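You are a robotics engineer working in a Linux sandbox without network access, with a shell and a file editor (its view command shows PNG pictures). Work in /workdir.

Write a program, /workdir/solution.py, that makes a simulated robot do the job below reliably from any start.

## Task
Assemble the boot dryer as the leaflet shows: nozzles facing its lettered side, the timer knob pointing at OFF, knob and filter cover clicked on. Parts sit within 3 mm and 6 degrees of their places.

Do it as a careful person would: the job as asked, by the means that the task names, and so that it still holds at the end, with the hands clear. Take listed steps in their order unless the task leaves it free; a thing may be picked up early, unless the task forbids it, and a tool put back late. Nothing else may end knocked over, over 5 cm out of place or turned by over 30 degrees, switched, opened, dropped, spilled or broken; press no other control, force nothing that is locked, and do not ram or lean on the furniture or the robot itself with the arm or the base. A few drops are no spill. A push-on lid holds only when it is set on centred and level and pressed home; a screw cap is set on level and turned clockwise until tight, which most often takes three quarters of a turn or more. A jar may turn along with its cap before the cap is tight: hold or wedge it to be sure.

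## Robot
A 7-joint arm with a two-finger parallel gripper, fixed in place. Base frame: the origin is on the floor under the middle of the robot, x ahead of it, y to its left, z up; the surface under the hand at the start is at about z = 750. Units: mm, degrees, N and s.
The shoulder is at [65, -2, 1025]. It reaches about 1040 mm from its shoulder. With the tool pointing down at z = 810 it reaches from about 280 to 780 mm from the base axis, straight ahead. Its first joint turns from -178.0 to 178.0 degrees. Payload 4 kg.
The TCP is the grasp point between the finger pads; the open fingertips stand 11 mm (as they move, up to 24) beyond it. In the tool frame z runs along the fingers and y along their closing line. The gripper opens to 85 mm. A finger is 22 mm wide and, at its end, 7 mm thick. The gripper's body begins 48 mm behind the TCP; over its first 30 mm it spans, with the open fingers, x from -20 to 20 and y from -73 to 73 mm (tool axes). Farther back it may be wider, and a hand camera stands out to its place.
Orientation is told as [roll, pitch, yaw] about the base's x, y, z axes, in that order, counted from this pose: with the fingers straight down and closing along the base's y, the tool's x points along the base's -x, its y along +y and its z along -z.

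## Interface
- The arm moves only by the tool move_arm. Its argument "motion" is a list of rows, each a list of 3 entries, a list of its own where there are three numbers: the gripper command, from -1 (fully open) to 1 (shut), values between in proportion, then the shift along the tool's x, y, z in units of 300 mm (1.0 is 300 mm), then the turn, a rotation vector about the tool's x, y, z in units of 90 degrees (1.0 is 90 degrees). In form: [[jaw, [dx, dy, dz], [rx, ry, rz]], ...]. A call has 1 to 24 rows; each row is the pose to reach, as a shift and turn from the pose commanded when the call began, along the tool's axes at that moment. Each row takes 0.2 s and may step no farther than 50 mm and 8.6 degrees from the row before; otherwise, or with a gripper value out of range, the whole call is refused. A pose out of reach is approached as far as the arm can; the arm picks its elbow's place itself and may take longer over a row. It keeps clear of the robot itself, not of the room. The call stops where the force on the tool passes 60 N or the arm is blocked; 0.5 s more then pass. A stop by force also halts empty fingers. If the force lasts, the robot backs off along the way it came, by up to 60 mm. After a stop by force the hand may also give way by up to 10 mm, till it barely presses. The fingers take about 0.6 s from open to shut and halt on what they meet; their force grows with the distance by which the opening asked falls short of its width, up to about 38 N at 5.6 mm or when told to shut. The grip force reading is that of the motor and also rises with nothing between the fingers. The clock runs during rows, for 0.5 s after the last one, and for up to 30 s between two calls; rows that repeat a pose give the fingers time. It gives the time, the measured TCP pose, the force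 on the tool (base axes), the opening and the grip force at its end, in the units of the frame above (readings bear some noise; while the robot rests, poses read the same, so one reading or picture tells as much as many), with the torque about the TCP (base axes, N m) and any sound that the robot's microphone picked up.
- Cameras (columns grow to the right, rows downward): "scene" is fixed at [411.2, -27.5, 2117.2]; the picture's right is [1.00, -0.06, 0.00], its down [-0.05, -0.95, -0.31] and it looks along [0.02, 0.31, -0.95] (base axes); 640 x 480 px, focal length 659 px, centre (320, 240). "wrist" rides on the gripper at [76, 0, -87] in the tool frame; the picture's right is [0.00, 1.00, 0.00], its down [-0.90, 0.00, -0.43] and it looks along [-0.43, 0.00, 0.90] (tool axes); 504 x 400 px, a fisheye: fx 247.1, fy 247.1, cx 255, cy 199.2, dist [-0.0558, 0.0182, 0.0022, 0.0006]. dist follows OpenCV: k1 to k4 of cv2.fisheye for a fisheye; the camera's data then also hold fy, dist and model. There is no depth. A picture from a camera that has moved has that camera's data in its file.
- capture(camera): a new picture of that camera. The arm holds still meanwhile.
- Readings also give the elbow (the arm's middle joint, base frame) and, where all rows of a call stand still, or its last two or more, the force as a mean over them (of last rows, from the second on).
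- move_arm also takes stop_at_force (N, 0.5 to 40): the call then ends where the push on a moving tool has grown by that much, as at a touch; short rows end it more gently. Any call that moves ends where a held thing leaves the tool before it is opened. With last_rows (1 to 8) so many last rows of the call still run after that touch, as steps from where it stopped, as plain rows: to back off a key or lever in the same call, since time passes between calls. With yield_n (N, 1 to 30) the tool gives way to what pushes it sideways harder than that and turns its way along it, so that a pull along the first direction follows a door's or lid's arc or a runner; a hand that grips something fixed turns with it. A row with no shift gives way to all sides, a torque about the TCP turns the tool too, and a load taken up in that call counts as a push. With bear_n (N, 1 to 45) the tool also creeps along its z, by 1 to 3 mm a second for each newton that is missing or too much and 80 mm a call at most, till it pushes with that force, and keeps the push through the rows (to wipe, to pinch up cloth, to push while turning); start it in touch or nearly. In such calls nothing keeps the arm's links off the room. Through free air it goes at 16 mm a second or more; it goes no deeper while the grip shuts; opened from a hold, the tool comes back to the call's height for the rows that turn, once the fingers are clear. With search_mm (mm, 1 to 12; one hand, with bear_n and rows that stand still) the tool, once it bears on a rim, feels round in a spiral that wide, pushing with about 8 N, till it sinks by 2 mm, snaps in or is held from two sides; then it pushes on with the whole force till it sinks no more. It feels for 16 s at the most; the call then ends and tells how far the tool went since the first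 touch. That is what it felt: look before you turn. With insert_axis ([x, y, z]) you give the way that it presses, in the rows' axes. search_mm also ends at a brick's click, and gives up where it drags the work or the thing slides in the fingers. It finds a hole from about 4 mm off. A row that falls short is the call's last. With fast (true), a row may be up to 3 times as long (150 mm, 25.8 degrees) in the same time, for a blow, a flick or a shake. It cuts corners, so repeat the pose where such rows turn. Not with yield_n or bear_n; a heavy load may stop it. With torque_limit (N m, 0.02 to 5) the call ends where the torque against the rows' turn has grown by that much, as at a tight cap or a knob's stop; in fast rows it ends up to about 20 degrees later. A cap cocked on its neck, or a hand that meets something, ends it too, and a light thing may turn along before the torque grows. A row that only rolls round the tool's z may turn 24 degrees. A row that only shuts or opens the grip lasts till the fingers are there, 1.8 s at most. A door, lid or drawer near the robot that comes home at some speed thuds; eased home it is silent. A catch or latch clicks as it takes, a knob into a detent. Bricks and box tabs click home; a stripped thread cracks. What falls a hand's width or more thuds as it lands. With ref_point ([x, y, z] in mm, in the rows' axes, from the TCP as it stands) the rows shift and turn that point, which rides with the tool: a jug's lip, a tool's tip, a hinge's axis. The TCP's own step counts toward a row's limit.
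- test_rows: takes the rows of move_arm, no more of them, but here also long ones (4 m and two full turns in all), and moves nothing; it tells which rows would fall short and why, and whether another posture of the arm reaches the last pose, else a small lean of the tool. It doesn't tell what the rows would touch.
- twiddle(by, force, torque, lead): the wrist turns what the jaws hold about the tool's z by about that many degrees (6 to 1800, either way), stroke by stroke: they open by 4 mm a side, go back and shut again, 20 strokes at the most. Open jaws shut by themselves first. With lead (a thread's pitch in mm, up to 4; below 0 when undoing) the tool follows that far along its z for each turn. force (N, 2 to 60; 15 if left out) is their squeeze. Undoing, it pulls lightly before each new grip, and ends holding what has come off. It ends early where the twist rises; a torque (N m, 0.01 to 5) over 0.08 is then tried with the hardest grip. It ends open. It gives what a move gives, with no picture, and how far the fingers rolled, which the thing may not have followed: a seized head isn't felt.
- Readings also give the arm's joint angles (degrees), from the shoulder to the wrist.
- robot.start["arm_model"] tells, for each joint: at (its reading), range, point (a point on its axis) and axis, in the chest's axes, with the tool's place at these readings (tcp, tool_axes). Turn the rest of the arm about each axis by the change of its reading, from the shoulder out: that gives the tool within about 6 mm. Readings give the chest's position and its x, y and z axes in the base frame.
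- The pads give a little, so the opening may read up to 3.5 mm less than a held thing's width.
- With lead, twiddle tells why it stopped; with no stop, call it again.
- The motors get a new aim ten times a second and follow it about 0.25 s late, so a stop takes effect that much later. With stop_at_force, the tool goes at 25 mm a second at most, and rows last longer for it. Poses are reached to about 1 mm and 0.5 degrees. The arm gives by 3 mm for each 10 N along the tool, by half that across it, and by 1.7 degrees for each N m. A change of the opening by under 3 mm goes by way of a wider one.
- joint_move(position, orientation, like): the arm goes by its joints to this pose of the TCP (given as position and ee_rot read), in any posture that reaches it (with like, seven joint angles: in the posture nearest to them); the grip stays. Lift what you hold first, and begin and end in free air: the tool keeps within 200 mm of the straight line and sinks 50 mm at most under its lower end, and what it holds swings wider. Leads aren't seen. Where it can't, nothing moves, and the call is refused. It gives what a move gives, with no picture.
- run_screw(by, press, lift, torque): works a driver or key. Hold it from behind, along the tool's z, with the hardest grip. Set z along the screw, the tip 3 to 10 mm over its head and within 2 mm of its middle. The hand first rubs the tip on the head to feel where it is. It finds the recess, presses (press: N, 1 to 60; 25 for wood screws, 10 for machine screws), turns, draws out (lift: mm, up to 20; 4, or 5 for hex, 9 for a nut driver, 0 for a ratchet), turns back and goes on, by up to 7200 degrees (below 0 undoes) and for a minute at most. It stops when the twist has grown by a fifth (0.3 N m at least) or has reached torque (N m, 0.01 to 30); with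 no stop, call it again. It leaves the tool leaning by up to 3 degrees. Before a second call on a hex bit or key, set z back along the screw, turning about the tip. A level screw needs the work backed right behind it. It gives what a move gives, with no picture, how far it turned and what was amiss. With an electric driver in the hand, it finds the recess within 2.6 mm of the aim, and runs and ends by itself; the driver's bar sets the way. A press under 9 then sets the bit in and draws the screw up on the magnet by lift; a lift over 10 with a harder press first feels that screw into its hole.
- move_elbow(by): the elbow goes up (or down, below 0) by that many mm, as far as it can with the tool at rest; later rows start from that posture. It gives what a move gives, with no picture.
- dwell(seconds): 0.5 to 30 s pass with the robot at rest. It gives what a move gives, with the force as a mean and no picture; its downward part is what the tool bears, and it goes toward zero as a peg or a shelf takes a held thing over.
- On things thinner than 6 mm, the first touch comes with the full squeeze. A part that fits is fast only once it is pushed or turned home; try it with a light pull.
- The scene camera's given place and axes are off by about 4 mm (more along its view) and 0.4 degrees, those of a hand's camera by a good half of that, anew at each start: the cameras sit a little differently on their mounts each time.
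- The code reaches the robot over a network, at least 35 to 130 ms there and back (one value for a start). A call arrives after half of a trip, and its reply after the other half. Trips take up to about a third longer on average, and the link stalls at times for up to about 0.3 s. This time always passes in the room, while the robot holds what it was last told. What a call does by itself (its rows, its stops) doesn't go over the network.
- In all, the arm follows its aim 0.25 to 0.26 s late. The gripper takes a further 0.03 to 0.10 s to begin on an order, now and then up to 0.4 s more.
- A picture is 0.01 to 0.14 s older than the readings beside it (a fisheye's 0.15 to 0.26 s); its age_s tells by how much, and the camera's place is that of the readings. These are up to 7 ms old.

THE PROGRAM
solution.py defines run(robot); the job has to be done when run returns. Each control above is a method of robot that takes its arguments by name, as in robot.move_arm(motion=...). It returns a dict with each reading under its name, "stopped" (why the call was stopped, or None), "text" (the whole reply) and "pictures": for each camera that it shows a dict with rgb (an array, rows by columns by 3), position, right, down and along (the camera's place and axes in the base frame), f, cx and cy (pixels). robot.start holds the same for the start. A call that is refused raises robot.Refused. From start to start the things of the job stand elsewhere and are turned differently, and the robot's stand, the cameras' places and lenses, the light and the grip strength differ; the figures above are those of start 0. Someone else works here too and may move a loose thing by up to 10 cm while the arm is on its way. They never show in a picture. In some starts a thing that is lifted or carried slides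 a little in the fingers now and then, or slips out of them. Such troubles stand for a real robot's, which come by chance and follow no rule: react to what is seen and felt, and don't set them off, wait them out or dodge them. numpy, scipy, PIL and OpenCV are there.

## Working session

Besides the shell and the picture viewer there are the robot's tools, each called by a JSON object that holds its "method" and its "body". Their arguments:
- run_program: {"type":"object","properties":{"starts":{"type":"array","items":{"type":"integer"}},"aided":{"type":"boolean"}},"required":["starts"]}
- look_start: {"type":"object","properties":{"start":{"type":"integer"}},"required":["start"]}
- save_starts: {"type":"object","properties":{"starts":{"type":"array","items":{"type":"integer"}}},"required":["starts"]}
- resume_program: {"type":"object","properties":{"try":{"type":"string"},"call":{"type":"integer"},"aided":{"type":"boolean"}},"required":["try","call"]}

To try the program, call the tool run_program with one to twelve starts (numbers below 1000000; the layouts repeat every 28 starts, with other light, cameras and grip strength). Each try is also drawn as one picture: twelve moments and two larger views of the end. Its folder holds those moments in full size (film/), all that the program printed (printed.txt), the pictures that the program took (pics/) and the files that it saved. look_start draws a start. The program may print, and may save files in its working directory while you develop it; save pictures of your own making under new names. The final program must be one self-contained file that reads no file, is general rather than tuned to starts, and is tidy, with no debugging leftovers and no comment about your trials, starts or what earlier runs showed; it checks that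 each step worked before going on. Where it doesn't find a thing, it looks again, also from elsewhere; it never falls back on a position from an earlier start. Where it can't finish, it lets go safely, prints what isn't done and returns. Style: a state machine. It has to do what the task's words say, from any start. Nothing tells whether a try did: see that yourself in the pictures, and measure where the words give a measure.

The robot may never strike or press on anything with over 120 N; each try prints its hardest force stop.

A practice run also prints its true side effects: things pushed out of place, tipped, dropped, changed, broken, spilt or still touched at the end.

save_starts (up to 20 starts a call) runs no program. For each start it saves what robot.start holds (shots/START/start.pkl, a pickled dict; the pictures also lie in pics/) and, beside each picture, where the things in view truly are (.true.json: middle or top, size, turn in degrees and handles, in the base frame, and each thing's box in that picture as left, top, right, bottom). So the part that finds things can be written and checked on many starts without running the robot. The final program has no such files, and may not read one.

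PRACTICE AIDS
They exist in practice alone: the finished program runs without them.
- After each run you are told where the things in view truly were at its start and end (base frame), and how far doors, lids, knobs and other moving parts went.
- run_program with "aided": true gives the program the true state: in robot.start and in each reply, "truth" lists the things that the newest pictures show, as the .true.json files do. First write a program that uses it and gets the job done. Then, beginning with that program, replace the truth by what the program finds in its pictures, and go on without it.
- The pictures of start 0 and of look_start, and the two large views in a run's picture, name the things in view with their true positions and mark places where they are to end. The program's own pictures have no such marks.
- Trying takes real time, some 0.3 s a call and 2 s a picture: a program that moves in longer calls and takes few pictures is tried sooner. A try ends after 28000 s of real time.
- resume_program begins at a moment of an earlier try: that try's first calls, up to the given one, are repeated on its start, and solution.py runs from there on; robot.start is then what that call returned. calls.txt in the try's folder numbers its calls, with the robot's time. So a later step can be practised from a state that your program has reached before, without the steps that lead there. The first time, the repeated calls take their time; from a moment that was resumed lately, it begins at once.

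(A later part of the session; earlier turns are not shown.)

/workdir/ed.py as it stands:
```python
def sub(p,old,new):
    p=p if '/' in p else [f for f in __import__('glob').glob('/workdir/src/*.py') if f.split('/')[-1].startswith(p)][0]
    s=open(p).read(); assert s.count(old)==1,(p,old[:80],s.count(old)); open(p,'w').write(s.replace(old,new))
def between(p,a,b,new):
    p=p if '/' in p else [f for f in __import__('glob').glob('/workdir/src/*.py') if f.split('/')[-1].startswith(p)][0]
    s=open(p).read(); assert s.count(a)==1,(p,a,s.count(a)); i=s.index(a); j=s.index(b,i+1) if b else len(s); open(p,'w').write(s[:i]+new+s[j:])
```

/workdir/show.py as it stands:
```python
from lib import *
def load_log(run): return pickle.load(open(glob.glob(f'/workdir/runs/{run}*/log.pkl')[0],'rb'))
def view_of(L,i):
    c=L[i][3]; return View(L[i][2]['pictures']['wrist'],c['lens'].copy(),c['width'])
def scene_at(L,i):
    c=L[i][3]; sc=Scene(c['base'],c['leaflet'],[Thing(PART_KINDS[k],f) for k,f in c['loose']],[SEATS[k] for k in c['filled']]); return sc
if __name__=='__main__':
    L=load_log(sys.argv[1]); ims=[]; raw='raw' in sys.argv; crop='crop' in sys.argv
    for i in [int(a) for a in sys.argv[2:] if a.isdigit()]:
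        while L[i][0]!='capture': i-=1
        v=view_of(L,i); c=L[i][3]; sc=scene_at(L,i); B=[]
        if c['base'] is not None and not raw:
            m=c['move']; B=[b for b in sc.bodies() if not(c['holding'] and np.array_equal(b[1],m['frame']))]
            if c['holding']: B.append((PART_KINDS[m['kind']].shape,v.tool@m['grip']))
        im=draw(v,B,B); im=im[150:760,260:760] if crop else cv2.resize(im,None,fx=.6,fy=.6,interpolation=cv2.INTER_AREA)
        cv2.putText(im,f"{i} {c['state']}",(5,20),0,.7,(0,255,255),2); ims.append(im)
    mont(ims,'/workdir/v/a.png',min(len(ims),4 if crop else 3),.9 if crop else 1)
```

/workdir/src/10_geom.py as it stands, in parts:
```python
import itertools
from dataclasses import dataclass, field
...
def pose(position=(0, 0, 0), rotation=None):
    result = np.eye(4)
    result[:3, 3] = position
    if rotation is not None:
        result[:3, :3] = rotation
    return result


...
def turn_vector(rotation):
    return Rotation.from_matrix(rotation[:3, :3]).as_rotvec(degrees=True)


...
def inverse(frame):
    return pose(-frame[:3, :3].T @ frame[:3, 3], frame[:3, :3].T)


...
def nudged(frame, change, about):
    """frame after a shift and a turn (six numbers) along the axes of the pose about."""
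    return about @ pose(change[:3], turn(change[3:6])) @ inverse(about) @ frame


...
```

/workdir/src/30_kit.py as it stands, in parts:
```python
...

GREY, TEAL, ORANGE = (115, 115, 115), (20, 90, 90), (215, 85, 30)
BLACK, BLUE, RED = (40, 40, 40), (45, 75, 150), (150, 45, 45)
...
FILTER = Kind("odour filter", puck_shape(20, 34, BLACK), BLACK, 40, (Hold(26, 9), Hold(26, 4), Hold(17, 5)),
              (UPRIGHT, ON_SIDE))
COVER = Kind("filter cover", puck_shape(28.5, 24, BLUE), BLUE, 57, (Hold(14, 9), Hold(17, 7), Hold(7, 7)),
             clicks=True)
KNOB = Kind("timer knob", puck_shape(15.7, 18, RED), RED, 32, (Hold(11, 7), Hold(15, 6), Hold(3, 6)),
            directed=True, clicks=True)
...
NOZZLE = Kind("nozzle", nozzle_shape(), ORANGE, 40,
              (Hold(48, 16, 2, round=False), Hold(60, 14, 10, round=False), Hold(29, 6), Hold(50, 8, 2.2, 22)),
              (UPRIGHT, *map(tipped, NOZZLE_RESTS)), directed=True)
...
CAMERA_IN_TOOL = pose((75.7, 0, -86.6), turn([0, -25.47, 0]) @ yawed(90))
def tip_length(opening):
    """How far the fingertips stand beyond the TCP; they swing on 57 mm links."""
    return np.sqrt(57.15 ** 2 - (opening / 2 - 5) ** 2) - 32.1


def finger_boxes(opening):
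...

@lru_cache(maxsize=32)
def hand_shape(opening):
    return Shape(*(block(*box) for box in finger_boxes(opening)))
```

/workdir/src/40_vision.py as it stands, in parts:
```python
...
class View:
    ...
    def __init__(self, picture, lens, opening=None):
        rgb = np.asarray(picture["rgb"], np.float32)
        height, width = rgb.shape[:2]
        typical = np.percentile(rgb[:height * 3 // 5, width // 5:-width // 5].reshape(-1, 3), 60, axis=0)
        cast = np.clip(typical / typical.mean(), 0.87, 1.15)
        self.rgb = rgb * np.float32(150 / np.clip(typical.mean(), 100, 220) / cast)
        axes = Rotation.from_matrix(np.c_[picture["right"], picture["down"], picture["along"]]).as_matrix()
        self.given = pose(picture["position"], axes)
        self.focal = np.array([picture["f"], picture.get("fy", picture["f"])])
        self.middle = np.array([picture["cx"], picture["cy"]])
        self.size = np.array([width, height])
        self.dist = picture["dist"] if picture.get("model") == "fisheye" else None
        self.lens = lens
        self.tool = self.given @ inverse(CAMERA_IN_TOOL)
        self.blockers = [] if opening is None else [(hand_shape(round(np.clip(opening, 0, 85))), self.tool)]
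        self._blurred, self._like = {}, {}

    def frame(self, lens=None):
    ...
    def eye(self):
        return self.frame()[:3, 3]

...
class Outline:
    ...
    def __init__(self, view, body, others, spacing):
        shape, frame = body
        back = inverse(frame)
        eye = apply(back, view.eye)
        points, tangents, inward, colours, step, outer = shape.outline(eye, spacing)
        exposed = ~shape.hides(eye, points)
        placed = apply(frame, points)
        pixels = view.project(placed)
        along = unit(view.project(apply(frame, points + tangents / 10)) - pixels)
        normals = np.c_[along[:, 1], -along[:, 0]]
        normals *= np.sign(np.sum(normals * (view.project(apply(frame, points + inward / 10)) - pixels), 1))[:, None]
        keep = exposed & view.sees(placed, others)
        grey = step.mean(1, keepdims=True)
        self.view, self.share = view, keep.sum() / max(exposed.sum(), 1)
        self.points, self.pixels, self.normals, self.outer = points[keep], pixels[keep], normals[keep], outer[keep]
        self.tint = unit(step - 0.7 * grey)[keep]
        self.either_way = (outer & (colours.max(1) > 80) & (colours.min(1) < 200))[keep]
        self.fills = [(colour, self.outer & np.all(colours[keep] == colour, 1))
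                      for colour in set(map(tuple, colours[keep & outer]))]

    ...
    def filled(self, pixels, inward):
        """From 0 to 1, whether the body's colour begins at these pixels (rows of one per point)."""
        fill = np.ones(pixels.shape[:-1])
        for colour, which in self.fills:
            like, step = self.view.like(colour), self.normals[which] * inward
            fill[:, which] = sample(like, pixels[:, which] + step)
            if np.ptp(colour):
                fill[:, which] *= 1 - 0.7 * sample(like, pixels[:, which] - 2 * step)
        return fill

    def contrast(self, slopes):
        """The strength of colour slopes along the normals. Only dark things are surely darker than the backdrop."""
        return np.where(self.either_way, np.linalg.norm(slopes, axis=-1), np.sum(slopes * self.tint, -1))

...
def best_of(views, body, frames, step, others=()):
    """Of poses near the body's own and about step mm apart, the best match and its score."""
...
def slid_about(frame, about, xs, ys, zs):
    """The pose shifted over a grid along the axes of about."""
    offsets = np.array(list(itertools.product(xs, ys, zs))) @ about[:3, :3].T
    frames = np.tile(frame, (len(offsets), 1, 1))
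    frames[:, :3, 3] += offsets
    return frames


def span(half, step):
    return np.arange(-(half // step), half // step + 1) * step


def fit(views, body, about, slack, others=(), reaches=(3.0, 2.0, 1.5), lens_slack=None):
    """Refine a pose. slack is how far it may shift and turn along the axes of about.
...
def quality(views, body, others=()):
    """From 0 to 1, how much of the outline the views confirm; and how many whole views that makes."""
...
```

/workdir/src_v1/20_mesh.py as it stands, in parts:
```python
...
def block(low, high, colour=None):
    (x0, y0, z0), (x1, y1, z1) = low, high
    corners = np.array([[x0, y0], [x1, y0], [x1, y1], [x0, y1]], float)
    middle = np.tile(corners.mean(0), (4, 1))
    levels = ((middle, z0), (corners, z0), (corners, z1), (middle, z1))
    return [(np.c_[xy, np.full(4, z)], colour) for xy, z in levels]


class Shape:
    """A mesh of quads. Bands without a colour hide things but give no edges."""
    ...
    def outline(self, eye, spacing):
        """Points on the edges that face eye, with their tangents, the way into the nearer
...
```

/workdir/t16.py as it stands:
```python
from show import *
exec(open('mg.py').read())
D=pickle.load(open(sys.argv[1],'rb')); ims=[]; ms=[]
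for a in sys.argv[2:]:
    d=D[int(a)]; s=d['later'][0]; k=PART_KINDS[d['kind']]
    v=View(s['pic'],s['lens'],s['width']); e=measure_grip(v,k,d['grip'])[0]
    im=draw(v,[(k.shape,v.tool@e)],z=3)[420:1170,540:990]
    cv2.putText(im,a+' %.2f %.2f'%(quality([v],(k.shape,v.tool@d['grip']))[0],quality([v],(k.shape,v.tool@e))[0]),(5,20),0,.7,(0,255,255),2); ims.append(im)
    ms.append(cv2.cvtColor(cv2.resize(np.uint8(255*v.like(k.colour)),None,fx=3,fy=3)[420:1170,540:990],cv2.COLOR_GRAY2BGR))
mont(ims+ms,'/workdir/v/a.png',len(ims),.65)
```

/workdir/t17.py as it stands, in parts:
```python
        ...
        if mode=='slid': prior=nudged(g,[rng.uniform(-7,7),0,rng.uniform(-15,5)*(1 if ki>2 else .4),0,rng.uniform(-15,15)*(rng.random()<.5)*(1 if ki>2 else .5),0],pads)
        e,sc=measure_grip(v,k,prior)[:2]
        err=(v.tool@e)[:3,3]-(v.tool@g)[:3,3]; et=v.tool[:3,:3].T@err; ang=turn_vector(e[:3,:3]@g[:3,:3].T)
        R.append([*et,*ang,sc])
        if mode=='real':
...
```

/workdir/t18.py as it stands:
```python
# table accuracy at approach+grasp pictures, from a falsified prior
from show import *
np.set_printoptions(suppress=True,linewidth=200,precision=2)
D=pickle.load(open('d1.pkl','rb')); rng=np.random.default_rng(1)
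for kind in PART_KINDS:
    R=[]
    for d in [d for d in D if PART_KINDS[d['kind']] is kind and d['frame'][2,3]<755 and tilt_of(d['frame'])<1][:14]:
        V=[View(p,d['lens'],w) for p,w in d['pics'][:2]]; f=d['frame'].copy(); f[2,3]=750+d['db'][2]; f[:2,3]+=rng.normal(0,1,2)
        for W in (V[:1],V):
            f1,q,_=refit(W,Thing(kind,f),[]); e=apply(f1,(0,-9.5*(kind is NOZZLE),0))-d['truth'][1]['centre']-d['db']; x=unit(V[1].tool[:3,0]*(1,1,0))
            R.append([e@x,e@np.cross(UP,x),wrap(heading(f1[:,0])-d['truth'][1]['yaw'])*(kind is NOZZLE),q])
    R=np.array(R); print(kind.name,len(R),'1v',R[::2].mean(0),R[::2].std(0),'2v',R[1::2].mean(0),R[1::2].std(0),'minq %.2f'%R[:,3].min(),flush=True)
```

View /workdir/v/a.png

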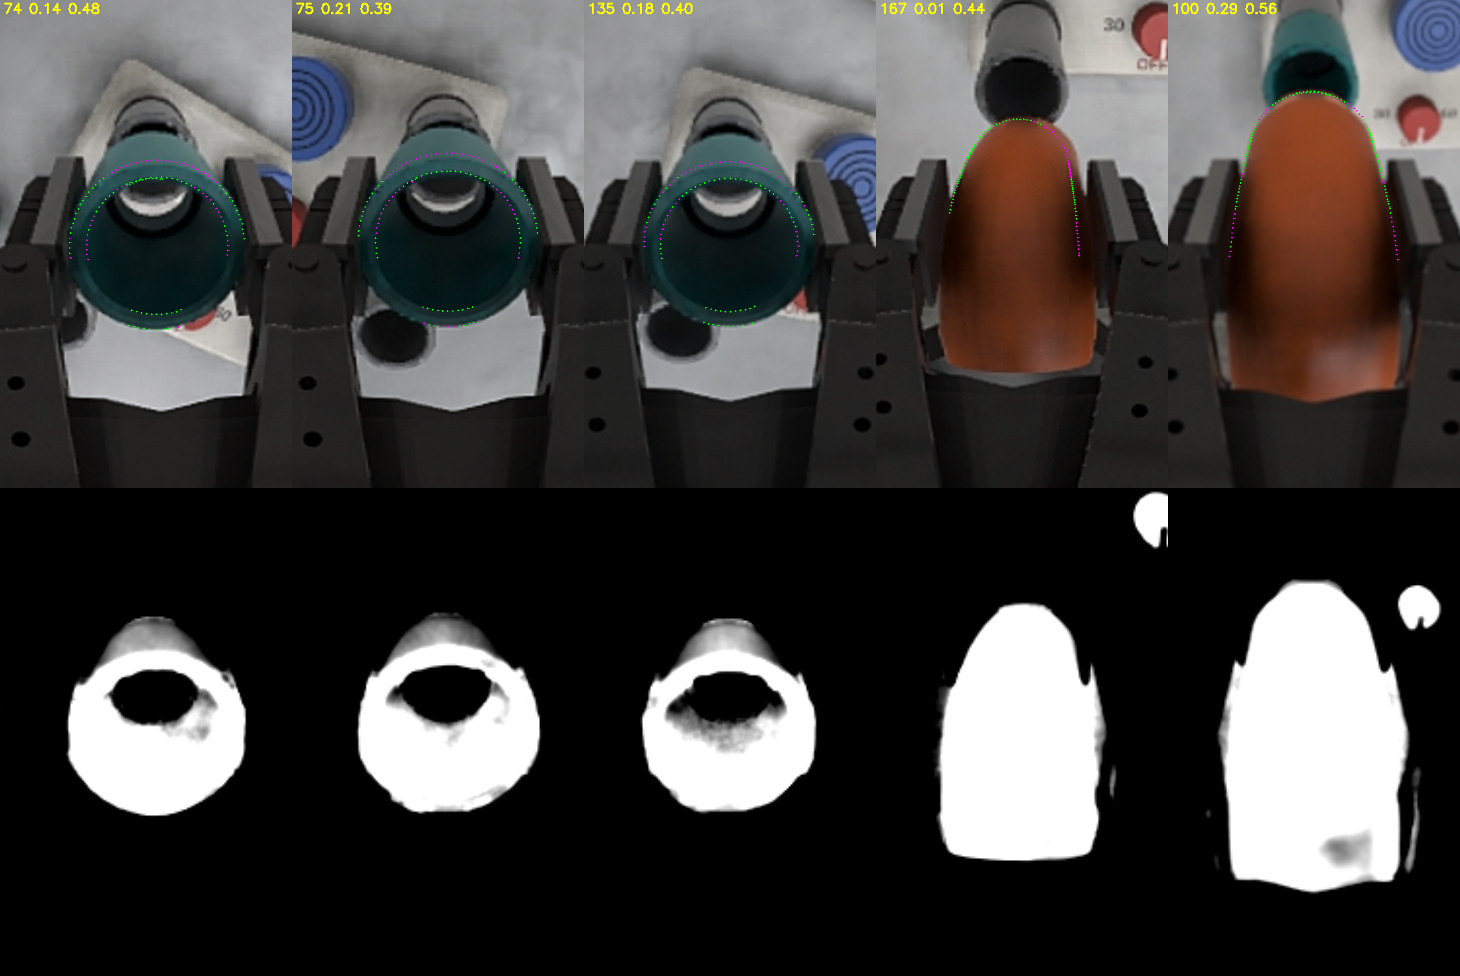

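```bash
cd /workdir && python - <<'EOF'
from ed import *
sub('30','(20, 90, 90)','(45, 100, 100)')
between('30','@lru_cache(maxsize=32)\ndef hand_shape',None,'''@lru_cache(maxsize=32)
def hand_shape(opening):
    """What of the hand can hide things from the camera."""
    def level(z, inner, outer):
        return np.array([[-19, inner, z], [19, inner, z], [19, outer, z], [-19, outer, z]], float), None

    y, tip, boxes = opening / 2, tip_length(opening), finger_boxes(opening)
    link = [level(-52, 11, 11), level(-52, 11, 75), level(tip - 38, y + 1, y + 33), level(tip - 38, y + 1, y + 1)]
    other_link = [(points * (-1, -1, 1), None) for points, _ in link]
    return Shape(link, other_link, *(block(*boxes[k]) for k in (0, 1, 4, 5, 8, 9)))


''')
sub('40','''        self.either_way = (outer & (colours.max(1) > 80) & (colours.min(1) < 200))[keep]
''','''        self.either_way = (outer & (np.abs(step).max(1) < (60 if view.light_backdrop else 255)))[keep]
''')
sub('40','''            if np.ptp(colour):
''','''            if np.ptp(colour) and not self.view.light_backdrop:
''')
sub('40','''        self._blurred, self._like = {}, {}
''','''        self.light_backdrop = True
        self._blurred, self._like = {}, {}

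    def of_held_part(self):
        """The same picture in the tool frame, where anything may lie behind an outline."""
        view = copy.copy(self)
        view.given, view.tool, view.light_backdrop = CAMERA_IN_TOOL, np.eye(4), False
        view.blockers = [(shape, view.tool) for shape, _ in self.blockers]
        return view
''')
sub('40','''"""The strength of colour slopes along the normals. Only dark things are surely darker than the backdrop."""''','''"""The strength of colour slopes (rows of one per point) as edges of the expected kind."""''')
sub('10','import itertools','import copy\nimport itertools')
EOF
cat > mg.py <<'EOF'
def measure_grip(view, kind, grip):
    views=[view.of_held_part()]
    pads = pose((0, 0, tip_length(kind.width) - 12))
    puck = kind in (KNOB, COVER, FILTER)
    slack = [3, 0.4, 3, 0.7, 0.5 if puck else 2, 2 if kind is NOZZLE else 0]
    swung = [nudged(grip, [0, 0, 0, 0, angle, 0], pads) for angle in span(20 * (not puck), 4)]
    matches = sorted((best_of(views, (kind.shape, frame), slid_about(frame, pads, span(12, 1.5), [0], span(21, 1.5)), 1.5)
                for frame in swung), key=lambda match: -match[1])
    fits = [fit(views, (kind.shape, frame), pads, slack) for frame in (grip, *(m[0] for m in matches[:3]))]
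    scores = np.array([quality(views, (kind.shape, frame))[0] for frame in fits]); scores[1:]-=.08
    best = scores.argmax()
    return fits[best], scores[best]
EOF
sed -i 's/im=draw(v,\[(k.shape,v.tool@e)\],z=3)/h=v.of_held_part(); im=draw(h,[(k.shape,e)],z=3)/; s/quality(\[v\],(k.shape,v.tool@d\[.grip.\]))/quality([h],(k.shape,d["grip"]))/; s/quality(\[v\],(k.shape,v.tool@e))/quality([h],(k.shape,e))/; s/mont(ims+ms/mont(ims/' t16.py
export OMP_NUM_THREADS=1; python t18.py; (timeout 500 python t17.py d2.pkl same 0123 20 > o1 &  timeout 500 python t17.py d2.pkl same 45 25 > o2; wait); cat o1 o2; python t17.py d2.pkl real 012345;  python t16.py d2.pkl 74 81 198 167 100
```

```text
odour filter 14 1v [-0.38 -0.05  0.    0.98] [0.31 0.46 0.   0.01] 2v [-0.47 -0.05  0.    0.97] [0.34 0.47 0.   0.01] minq 0.94
filter cover 14 1v [-0.49 -0.23  0.    0.8 ] [0.4  0.24 0.   0.08] 2v [-0.49 -0.34  0.    0.74] [0.41 0.27 0.   0.05] minq 0.65
timer knob 14 1v [-0.23 -0.37  0.    0.9 ] [0.39 0.37 0.   0.03] 2v [-0.27 -0.48  0.    0.81] [0.36 0.36 0.   0.05] minq 0.75
air tube 28 1v [-0.12 -0.21  0.    0.75] [0.36 0.49 0.   0.07] 2v [-0.05 -0.19  0.    0.75] [0.31 0.51 0.   0.07] minq 0.59
extension tube 28 1v [-0.15 -0.11  0.    0.68] [0.46 0.69 0.   0.1 ] 2v [-0.07 -0.14  0.    0.58] [0.4  0.79 0.   0.13] minq 0.23
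nozzle 28 1v [ 0.07 -0.18 -0.06  0.87] [0.62 0.59 0.34 0.05] 2v [ 0.11 -0.23 -0.11  0.76] [0.59 0.61 0.28 0.06] minq 0.62
odour filter 18 bad 0 median [-0.2  0.1  0.2 -0.   0.1  0.   0.6] mad [0.5 0.2 0.7 0.1 0.1 0.  0. ] minq 0.54 0.1s
filter cover 17 bad 0 median [-0.1  0.  -0.   0.1  0.  -0.   0.7] mad [0.4 0.1 0.5 0.4 0.1 0.  0. ] minq 0.61 0.1s
    15 [ 2.5  0.7 -4. ] [-0.  -0.1  0. ] 0.57
    28 [ 2.3  0.3 -3.9] [-0.1 -0.3 -0. ] 0.64
timer knob 17 bad 2 median [-0.2  0.1  0.1 -0.  -0.  -0.   0.6] mad [0.4 0.1 0.6 0.1 0.1 0.  0.1] minq 0.50 0.1s
air tube 20 bad 0 median [ 0.4  0.1 -0.2  0.1  0.  -0.   0.7] mad [0.3 0.3 0.4 0.2 0.2 0.  0. ] minq 0.64 0.3s
extension tube 25 bad 0 median [-0.3 -0.   0.1  0.2 -0.2 -0.   0.6] mad [0.9 0.1 0.8 0.1 0.3 0.  0.1] minq 0.41 0.4s
nozzle 25 bad 0 median [ 0.6  0.2 -0.1  0.   0.5 -0.1  0.6] mad [0.5 0.5 0.4 0.4 1.  0.3 0.1] minq 0.49 0.3s
81 filter cover true [ 0.1 -0.  -4.5] 1 est [-0.8 -0.  -5.1] [-0.2 -0.3  0. ] 0.61
70 air tube true [0.4 0.9 2.1] 1 est [-0.4  0.1  2. ] [-0.1  0.8 -0. ] 0.75
85 air tube true [-0.2 -0.5  8. ] 0 est [-0.7 -0.1  8.8] [ 0.2 -0.1 -0. ] 0.63
162 air tube true [ 0.7 -1.  17.2] 1 est [-0.2 -0.  17.8] [ 0.6  0.1 -0. ] 0.72
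189 air tube true [-0.8  0.1  8.5] 0 est [-0.7  0.3  9.2] [ 0.3 -0.4  0. ] 0.73
100 nozzle true [ 0.5  0.9 -2.5] 1 est [ 0.3 -0.7  1.8] [ 0.4 -3.8 -0.6] 0.54
167 nozzle true [-6.8 -0.2 10.4] 15 est [-8.   1.6 14.4] [ -1.8 -18.2  -1.9] 0.58
198 nozzle true [-0.9  1.7 -0.1] 4 est [-1.  -1.8  0.3] [-0.   0.8  4.4] 0.48
```

View /workdir/v/a.png

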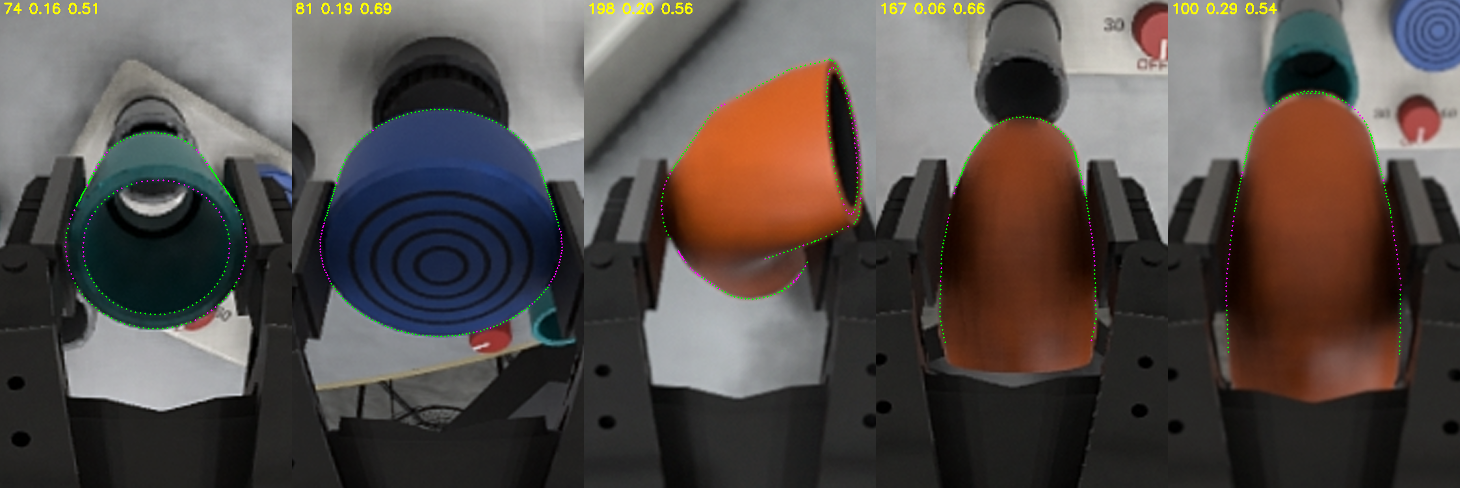

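```bash
cd /workdir && python - <<'EOF'
from ed import *
sub('30','''    return Shape(link, other_link, *(block(*boxes[k]) for k in (0, 1, 4, 5, 8, 9)))''','''    return Shape(link, other_link, block((-15, -75, -100), (15, 75, -48)), *(block(*boxes[k]) for k in (0, 1, 4, 5)))''')
sub('./t17.py','''        e,sc=measure_grip(v,k,prior)[:2]
''','''        e,sc=measure_grip(v,k,prior)[:2]
        if 'diff' in sys.argv: e=e@inverse(measure_grip(v0,k,g)[0])@g
''')
EOF
export OMP_NUM_THREADS=1; for m in abs diff; do echo $m; (timeout 500 python t17.py d2.pkl same 0123 25 $m > o1 &  timeout 500 python t17.py d2.pkl same 45 40 $m > o2; wait); cat o1 o2; python t17.py d2.pkl real 012345 99 $m; done
```

```text
abs
odour filter 18 bad 0 median [-0.2  0.1  0.2 -0.   0.1  0.   0.6] mad [0.5 0.2 0.7 0.1 0.1 0.  0. ] minq 0.54 0.1s
filter cover 17 bad 0 median [-0.1  0.  -0.   0.1  0.  -0.   0.7] mad [0.4 0.1 0.5 0.4 0.1 0.  0. ] minq 0.61 0.1s
    15 [ 2.5  0.7 -4. ] [-0.  -0.1  0. ] 0.57
    28 [ 2.3  0.3 -3.9] [-0.1 -0.3 -0. ] 0.64
timer knob 17 bad 2 median [-0.2  0.1  0.1 -0.  -0.  -0.   0.6] mad [0.4 0.1 0.6 0.1 0.1 0.  0.1] minq 0.50 0.1s
air tube 25 bad 0 median [ 0.3  0.2 -0.2  0.1  0.  -0.   0.7] mad [0.4 0.3 0.4 0.2 0.1 0.  0.1] minq 0.64 0.3s
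extension tube 30 bad 0 median [-0.4 -0.   0.2  0.1 -0.2 -0.   0.6] mad [0.8 0.2 0.8 0.1 0.3 0.  0.1] minq 0.41 0.3s
nozzle 40 bad 0 median [ 0.5  0.1 -0.1  0.   0.4 -0.2  0.6] mad [0.6 0.4 0.3 0.2 1.2 0.5 0.1] minq 0.49 0.3s
81 filter cover true [ 0.1 -0.  -4.5] 1 est [-0.8 -0.  -5.1] [-0.2 -0.3  0. ] 0.61
70 air tube true [0.4 0.9 2.1] 1 est [-0.4  0.1  2. ] [-0.1  0.8 -0. ] 0.75
85 air tube true [-0.2 -0.5  8. ] 0 est [-0.7 -0.1  8.8] [ 0.2 -0.1 -0. ] 0.63
162 air tube true [ 0.7 -1.  17.2] 1 est [-0.2 -0.  17.8] [ 0.6  0.1 -0. ] 0.72
189 air tube true [-0.8  0.1  8.5] 0 est [-0.7  0.3  9.2] [ 0.3 -0.4  0. ] 0.73
100 nozzle true [ 0.5  0.9 -2.5] 1 est [ 0.3 -0.7  1.2] [ 0.4 -3.5 -0.6] 0.52
167 nozzle true [-6.8 -0.2 10.4] 15 est [-7.9  1.6 14.1] [ -1.9 -17.8  -1.7] 0.46
198 nozzle true [-0.9  1.7 -0.1] 4 est [-1.  -1.8  0.3] [-0.   0.8  4.4] 0.48
diff
odour filter 18 bad 0 median [ 0.  -0.   0.1  0.1  0.1 -0.   0.6] mad [0.1 0.1 0.2 0.1 0.1 0.  0. ] minq 0.54 0.1s
filter cover 17 bad 0 median [-0.1 -0.   0.   0.1  0.3  0.   0.7] mad [0.1 0.1 0.1 0.3 0.2 0.  0. ] minq 0.61 0.1s
timer knob 17 bad 0 median [-0.2  0.   0.2 -0.2  0.1  0.   0.6] mad [0.2 0.1 0.2 0.5 0.1 0.  0.1] minq 0.50 0.1s
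air tube 25 bad 0 median [ 0.2 -0.   0.2  0.   0.2  0.   0.7] mad [0.1 0.1 0.3 0.1 0.2 0.  0.1] minq 0.64 0.6s
extension tube 30 bad 0 median [-0.  -0.   0.2  0.   0.2  0.   0.6] mad [0.2 0.1 0.2 0.2 0.2 0.  0.1] minq 0.41 0.6s
    22 [ 2.1  0.2 -1.3] [-0.5  4.6  0.1] 0.49
    25 [ 1.5  0.2 -0.7] [-0.8  4.3 -0.7] 0.50
    38 [ 1.9 -0.  -1.1] [-0.3  4.3 -1.4] 0.51
nozzle 40 bad 3 median [ 0.5 -0.  -0.4  0.   0.7 -0.2  0.6] mad [1.1 0.1 0.8 0.2 1.3 0.5 0.1] minq 0.49 0.5s
81 filter cover true [ 0.1 -0.  -4.5] 1 est [-0.6 -0.  -5.3] [-0.9 -0.1 -0. ] 0.61
70 air tube true [0.4 0.9 2.1] 1 est [-0.7 -0.1  1.9] [ 0.   0.7 -0. ] 0.75
85 air tube true [-0.2 -0.5  8. ] 0 est [-0.4 -0.   8.1] [-0.1  0.2  0. ] 0.63
162 air tube true [ 0.7 -1.  17.2] 1 est [ 0.4 -0.3 17. ] [0.6 0.2 0. ] 0.72
189 air tube true [-0.8  0.1  8.5] 0 est [-0.6 -0.1  8.7] [ 0.3 -0.3  0. ] 0.73
100 nozzle true [ 0.5  0.9 -2.5] 1 est [ 0.4 -0.1  0.7] [ 0.3 -3.6 -0.8] 0.52
167 nozzle true [-6.8 -0.2 10.4] 15 est [-7.   0.9 12.7] [ -1.7 -17.2  -1.1] 0.46
198 nozzle true [-0.9  1.7 -0.1] 4 est [-0.2 -0.   0.3] [-0.5  0.2  0.3] 0.48
```

```bash
cd /workdir && export OMP_NUM_THREADS=1; m=diff; (timeout 500 python t17.py d2.pkl slid 0123 45 $m > o1 &  timeout 500 python t17.py d2.pkl slid 45 50 $m > o2; wait); cat o1 o2
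```

```text
    0 [-1.   0.3 -1. ] [-0.5 -6.   0. ] 0.57
    26 [1.1 0.1 0.7] [-0.3  4.7 -0. ] 0.55
    87 [11.1 -0.4 -9.9] [0.1 2.7 0. ] 0.47
    102 [ 1.1 -0.3  0.1] [0.2 5.8 0. ] 0.61
    142 [ 0.3 -0.   0.7] [ 0.1  4.1 -0. ] 0.59
odour filter 18 bad 5 median [ 0.1 -0.   0.2  0.1  0.3 -0.   0.6] mad [0.2 0.1 0.4 0.2 2.5 0.  0.1] minq 0.43 0.1s
    14 [-0.1 -0.1  3.7] [-0.2  6.7  0. ] 0.28
    143 [ 0.8 -0.1 -0.9] [0.1 4.1 0. ] 0.67
    172 [ 0.7 -0.1 -0.6] [ 0.9  4.8 -0. ] 0.59
    204 [-0.1 -0.   3.5] [-0.5  7.  -0. ] 0.39
filter cover 17 bad 4 median [-0.1 -0.   0.   0.   0.3  0.   0.6] mad [0.  0.1 0.2 0.3 0.6 0.  0.1] minq 0.28 0.1s
    2 [0.8 0.2 0. ] [-0.4  4.9 -0. ] 0.49
    28 [-2.  -0.1  1.3] [-0.1 -6.9 -0. ] 0.65
    43 [-2.3 -0.2  4.7] [ 1.7  0.1 -0. ] 0.35
    56 [ 1.1 -0.3 -0.3] [ 0.8  5.2 -0. ] 0.63
    117 [-9.3 -0.4 10.3] [ 1.   0.5 -0. ] 0.27
    202 [-3.3  0.8  4.4] [-0.6  3.1 -0. ] 0.43
    205 [0.4 0.2 0.7] [0.2 6.6 0. ] 0.56
timer knob 17 bad 7 median [-0.3  0.   0.4 -0.1  0.1 -0.   0.6] mad [0.4 0.2 0.6 0.6 0.2 0.  0.1] minq 0.27 0.1s
    3 [-32.2  -0.2 -17.7] [  0.1 -23.    0.1] 0.50
    16 [-19.2  -0.1  -6.8] [  0.1 -12.2  -0.1] 0.55
    105 [-16.9  -0.2 -11.7] [  0.1 -12.8   0. ] 0.79
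air tube 45 bad 3 median [ 0.1 -0.   0.2  0.   0.2  0.   0.7] mad [0.3 0.1 0.4 0.1 0.3 0.  0.1] minq 0.50 0.8s
    135 [-12.    0.4  -3.7] [ -0.7 -11.5   0. ] 0.40
extension tube 30 bad 1 median [-0.1 -0.   0.2  0.   0.  -0.   0.6] mad [0.3 0.1 0.4 0.2 0.4 0.  0.1] minq 0.40 0.8s
    22 [-1.5 -0.1  4.8] [-0.1 -2.5  1.3] 0.46
    24 [ 1.5  0.2 -0.3] [-1.   4.3 -0.4] 0.47
    25 [-11.4  -0.5  19.1] [  0.2 -14.8  -0.3] 0.42
    37 [-9.8  0.2 15.3] [ -0.2 -13.9  -2.1] 0.37
    38 [-1.5  0.1  6.2] [-0.3 -1.   0.7] 0.37
    51 [-4.3 -0.1  6.8] [ 0.  -8.   0.1] 0.41
    66 [-10.9  -0.7  16.5] [  0.8 -16.5   2.1] 0.38
    99 [-10.4  -0.4  17.4] [  0.3 -15.3  -1.2] 0.32
    127 [-10.2  -0.4  16.9] [  0.4 -16.2   0.1] 0.36
    153 [-10.4  -0.1  16.3] [  0.2 -16.    1. ] 0.34
    169 [-2.3  0.1  0.8] [ 0.  -5.  -0.8] 0.53
nozzle 50 bad 11 median [-0.3  0.   0.  -0.  -0.5 -0.2  0.6] mad [0.8 0.2 0.6 0.2 1.6 0.5 0.1] minq 0.32 0.6s
```

```bash
cd /workdir && cat > mg.py <<'EOF'
def grip_fit(views, kind, grip):
    pads = pose((0, 0, tip_length(kind.width) - 12))
    slack = [3, 0.4, 3, 0.7, 1.5, 1.5 * (kind is NOZZLE)]
    frame = fit(views, (kind.shape, grip), pads, slack)
    return quality(views, (kind.shape, frame))[0], frame

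def measure_grip(view, kind, grip):
    views=[view.of_held_part()]
    pads = pose((0, 0, tip_length(kind.width) - 12))
    starts = [nudged(grip, [x, 0, z, 0, angle, 0], pads) for angle in span(21, 3) for x in (-6, 6) for z in (-6, 6, 18)]
    matches = sorted((best_of(views, (kind.shape, frame), slid_about(frame, pads, span(6, 1.2), [0], span(6, 1.2)), 1.2)
                for frame in starts), key=lambda match: -match[1])
    def merit(f):
        a=np.linalg.norm(turn_vector(f[1]@inverse(grip)))
        return f[0]-a*(.004 if kind in (KNOB,COVER,FILTER) else .001)
    fits = [grip_fit(views, kind, m[0]) for m in matches[:12]]
    best=max(fits,key=merit); same=grip_fit(views,kind,grip)
    if best[0]<same[0]+.08: best=same
    return best[1],best[0]
EOF
sed -i 's/inverse(measure_grip(v0,k,g)\[0\])/inverse(grip_fit([v0.of_held_part()],k,g)[1])/' t17.py
export OMP_NUM_THREADS=1; m=diff; (timeout 550 python t17.py d2.pkl slid 0123 45 $m > o1 &  timeout 550 python t17.py d2.pkl slid 45 50 $m > o2; wait); cat o1 o2
```

```text
    13 [13.3 -0.5 20. ] [ 0.4 -3.9  0. ] 0.59
    26 [1.3 0.1 0.8] [-0.  6.  0.] 0.57
    41 [ 0.7 -0.   0.7] [0.4 5.4 0. ] 0.60
    157 [ 0.7 -0.1 -2.9] [ 0.8 -7.4  0. ] 0.56
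odour filter 18 bad 4 median [ 0.  -0.   0.2  0.1  0.3  0.   0.6] mad [0.2 0.1 0.5 0.2 2.2 0.  0.1] minq 0.54 0.7s
filter cover 17 bad 0 median [-0.3 -0.   0.2  0.1 -0.4 -0.   0.7] mad [0.3 0.  0.4 0.2 1.5 0.  0. ] minq 0.62 0.8s
    28 [-1.1 -0.1  0.7] [-0.1 -4.7 -0. ] 0.65
    117 [ 2.  -0.1 -2.6] [ 0.2 -5.9 -0. ] 0.58
    202 [ 1.7 -0.  -3.2] [-0.5 -6.6 -0. ] 0.78
    205 [0.2 0.2 0.7] [0.3 5.  0. ] 0.59
timer knob 17 bad 4 median [-0.1 -0.   0.3 -0.1  0.5 -0.   0.7] mad [0.4 0.1 0.3 0.6 1.1 0.  0.1] minq 0.49 0.6s
    105 [ 2.7 -0.1  1.2] [ 0.1  1.7 -0. ] 0.86
air tube 45 bad 1 median [ 0.1 -0.   0.1  0.   0.1  0.   0.8] mad [0.3 0.1 0.4 0.1 0.4 0.  0. ] minq 0.68 1.0s
extension tube 30 bad 0 median [-0.1 -0.   0.2  0.1  0.1  0.   0.7] mad [0.2 0.1 0.5 0.1 0.4 0.  0. ] minq 0.48 1.0s
    22 [-1.6  0.   4.8] [-0.2 -2.8  0.9] 0.54
    25 [-4.4 -0.1  7.9] [-0.1 -6.  -0.4] 0.55
    169 [-2.2 -0.   0. ] [ 0.2 -5.  -0.7] 0.62
nozzle 50 bad 3 median [-0.2  0.  -0.2 -0.  -0.3 -0.2  0.6] mad [0.5 0.1 0.5 0.2 1.8 0.5 0.1] minq 0.46 1.0s
```

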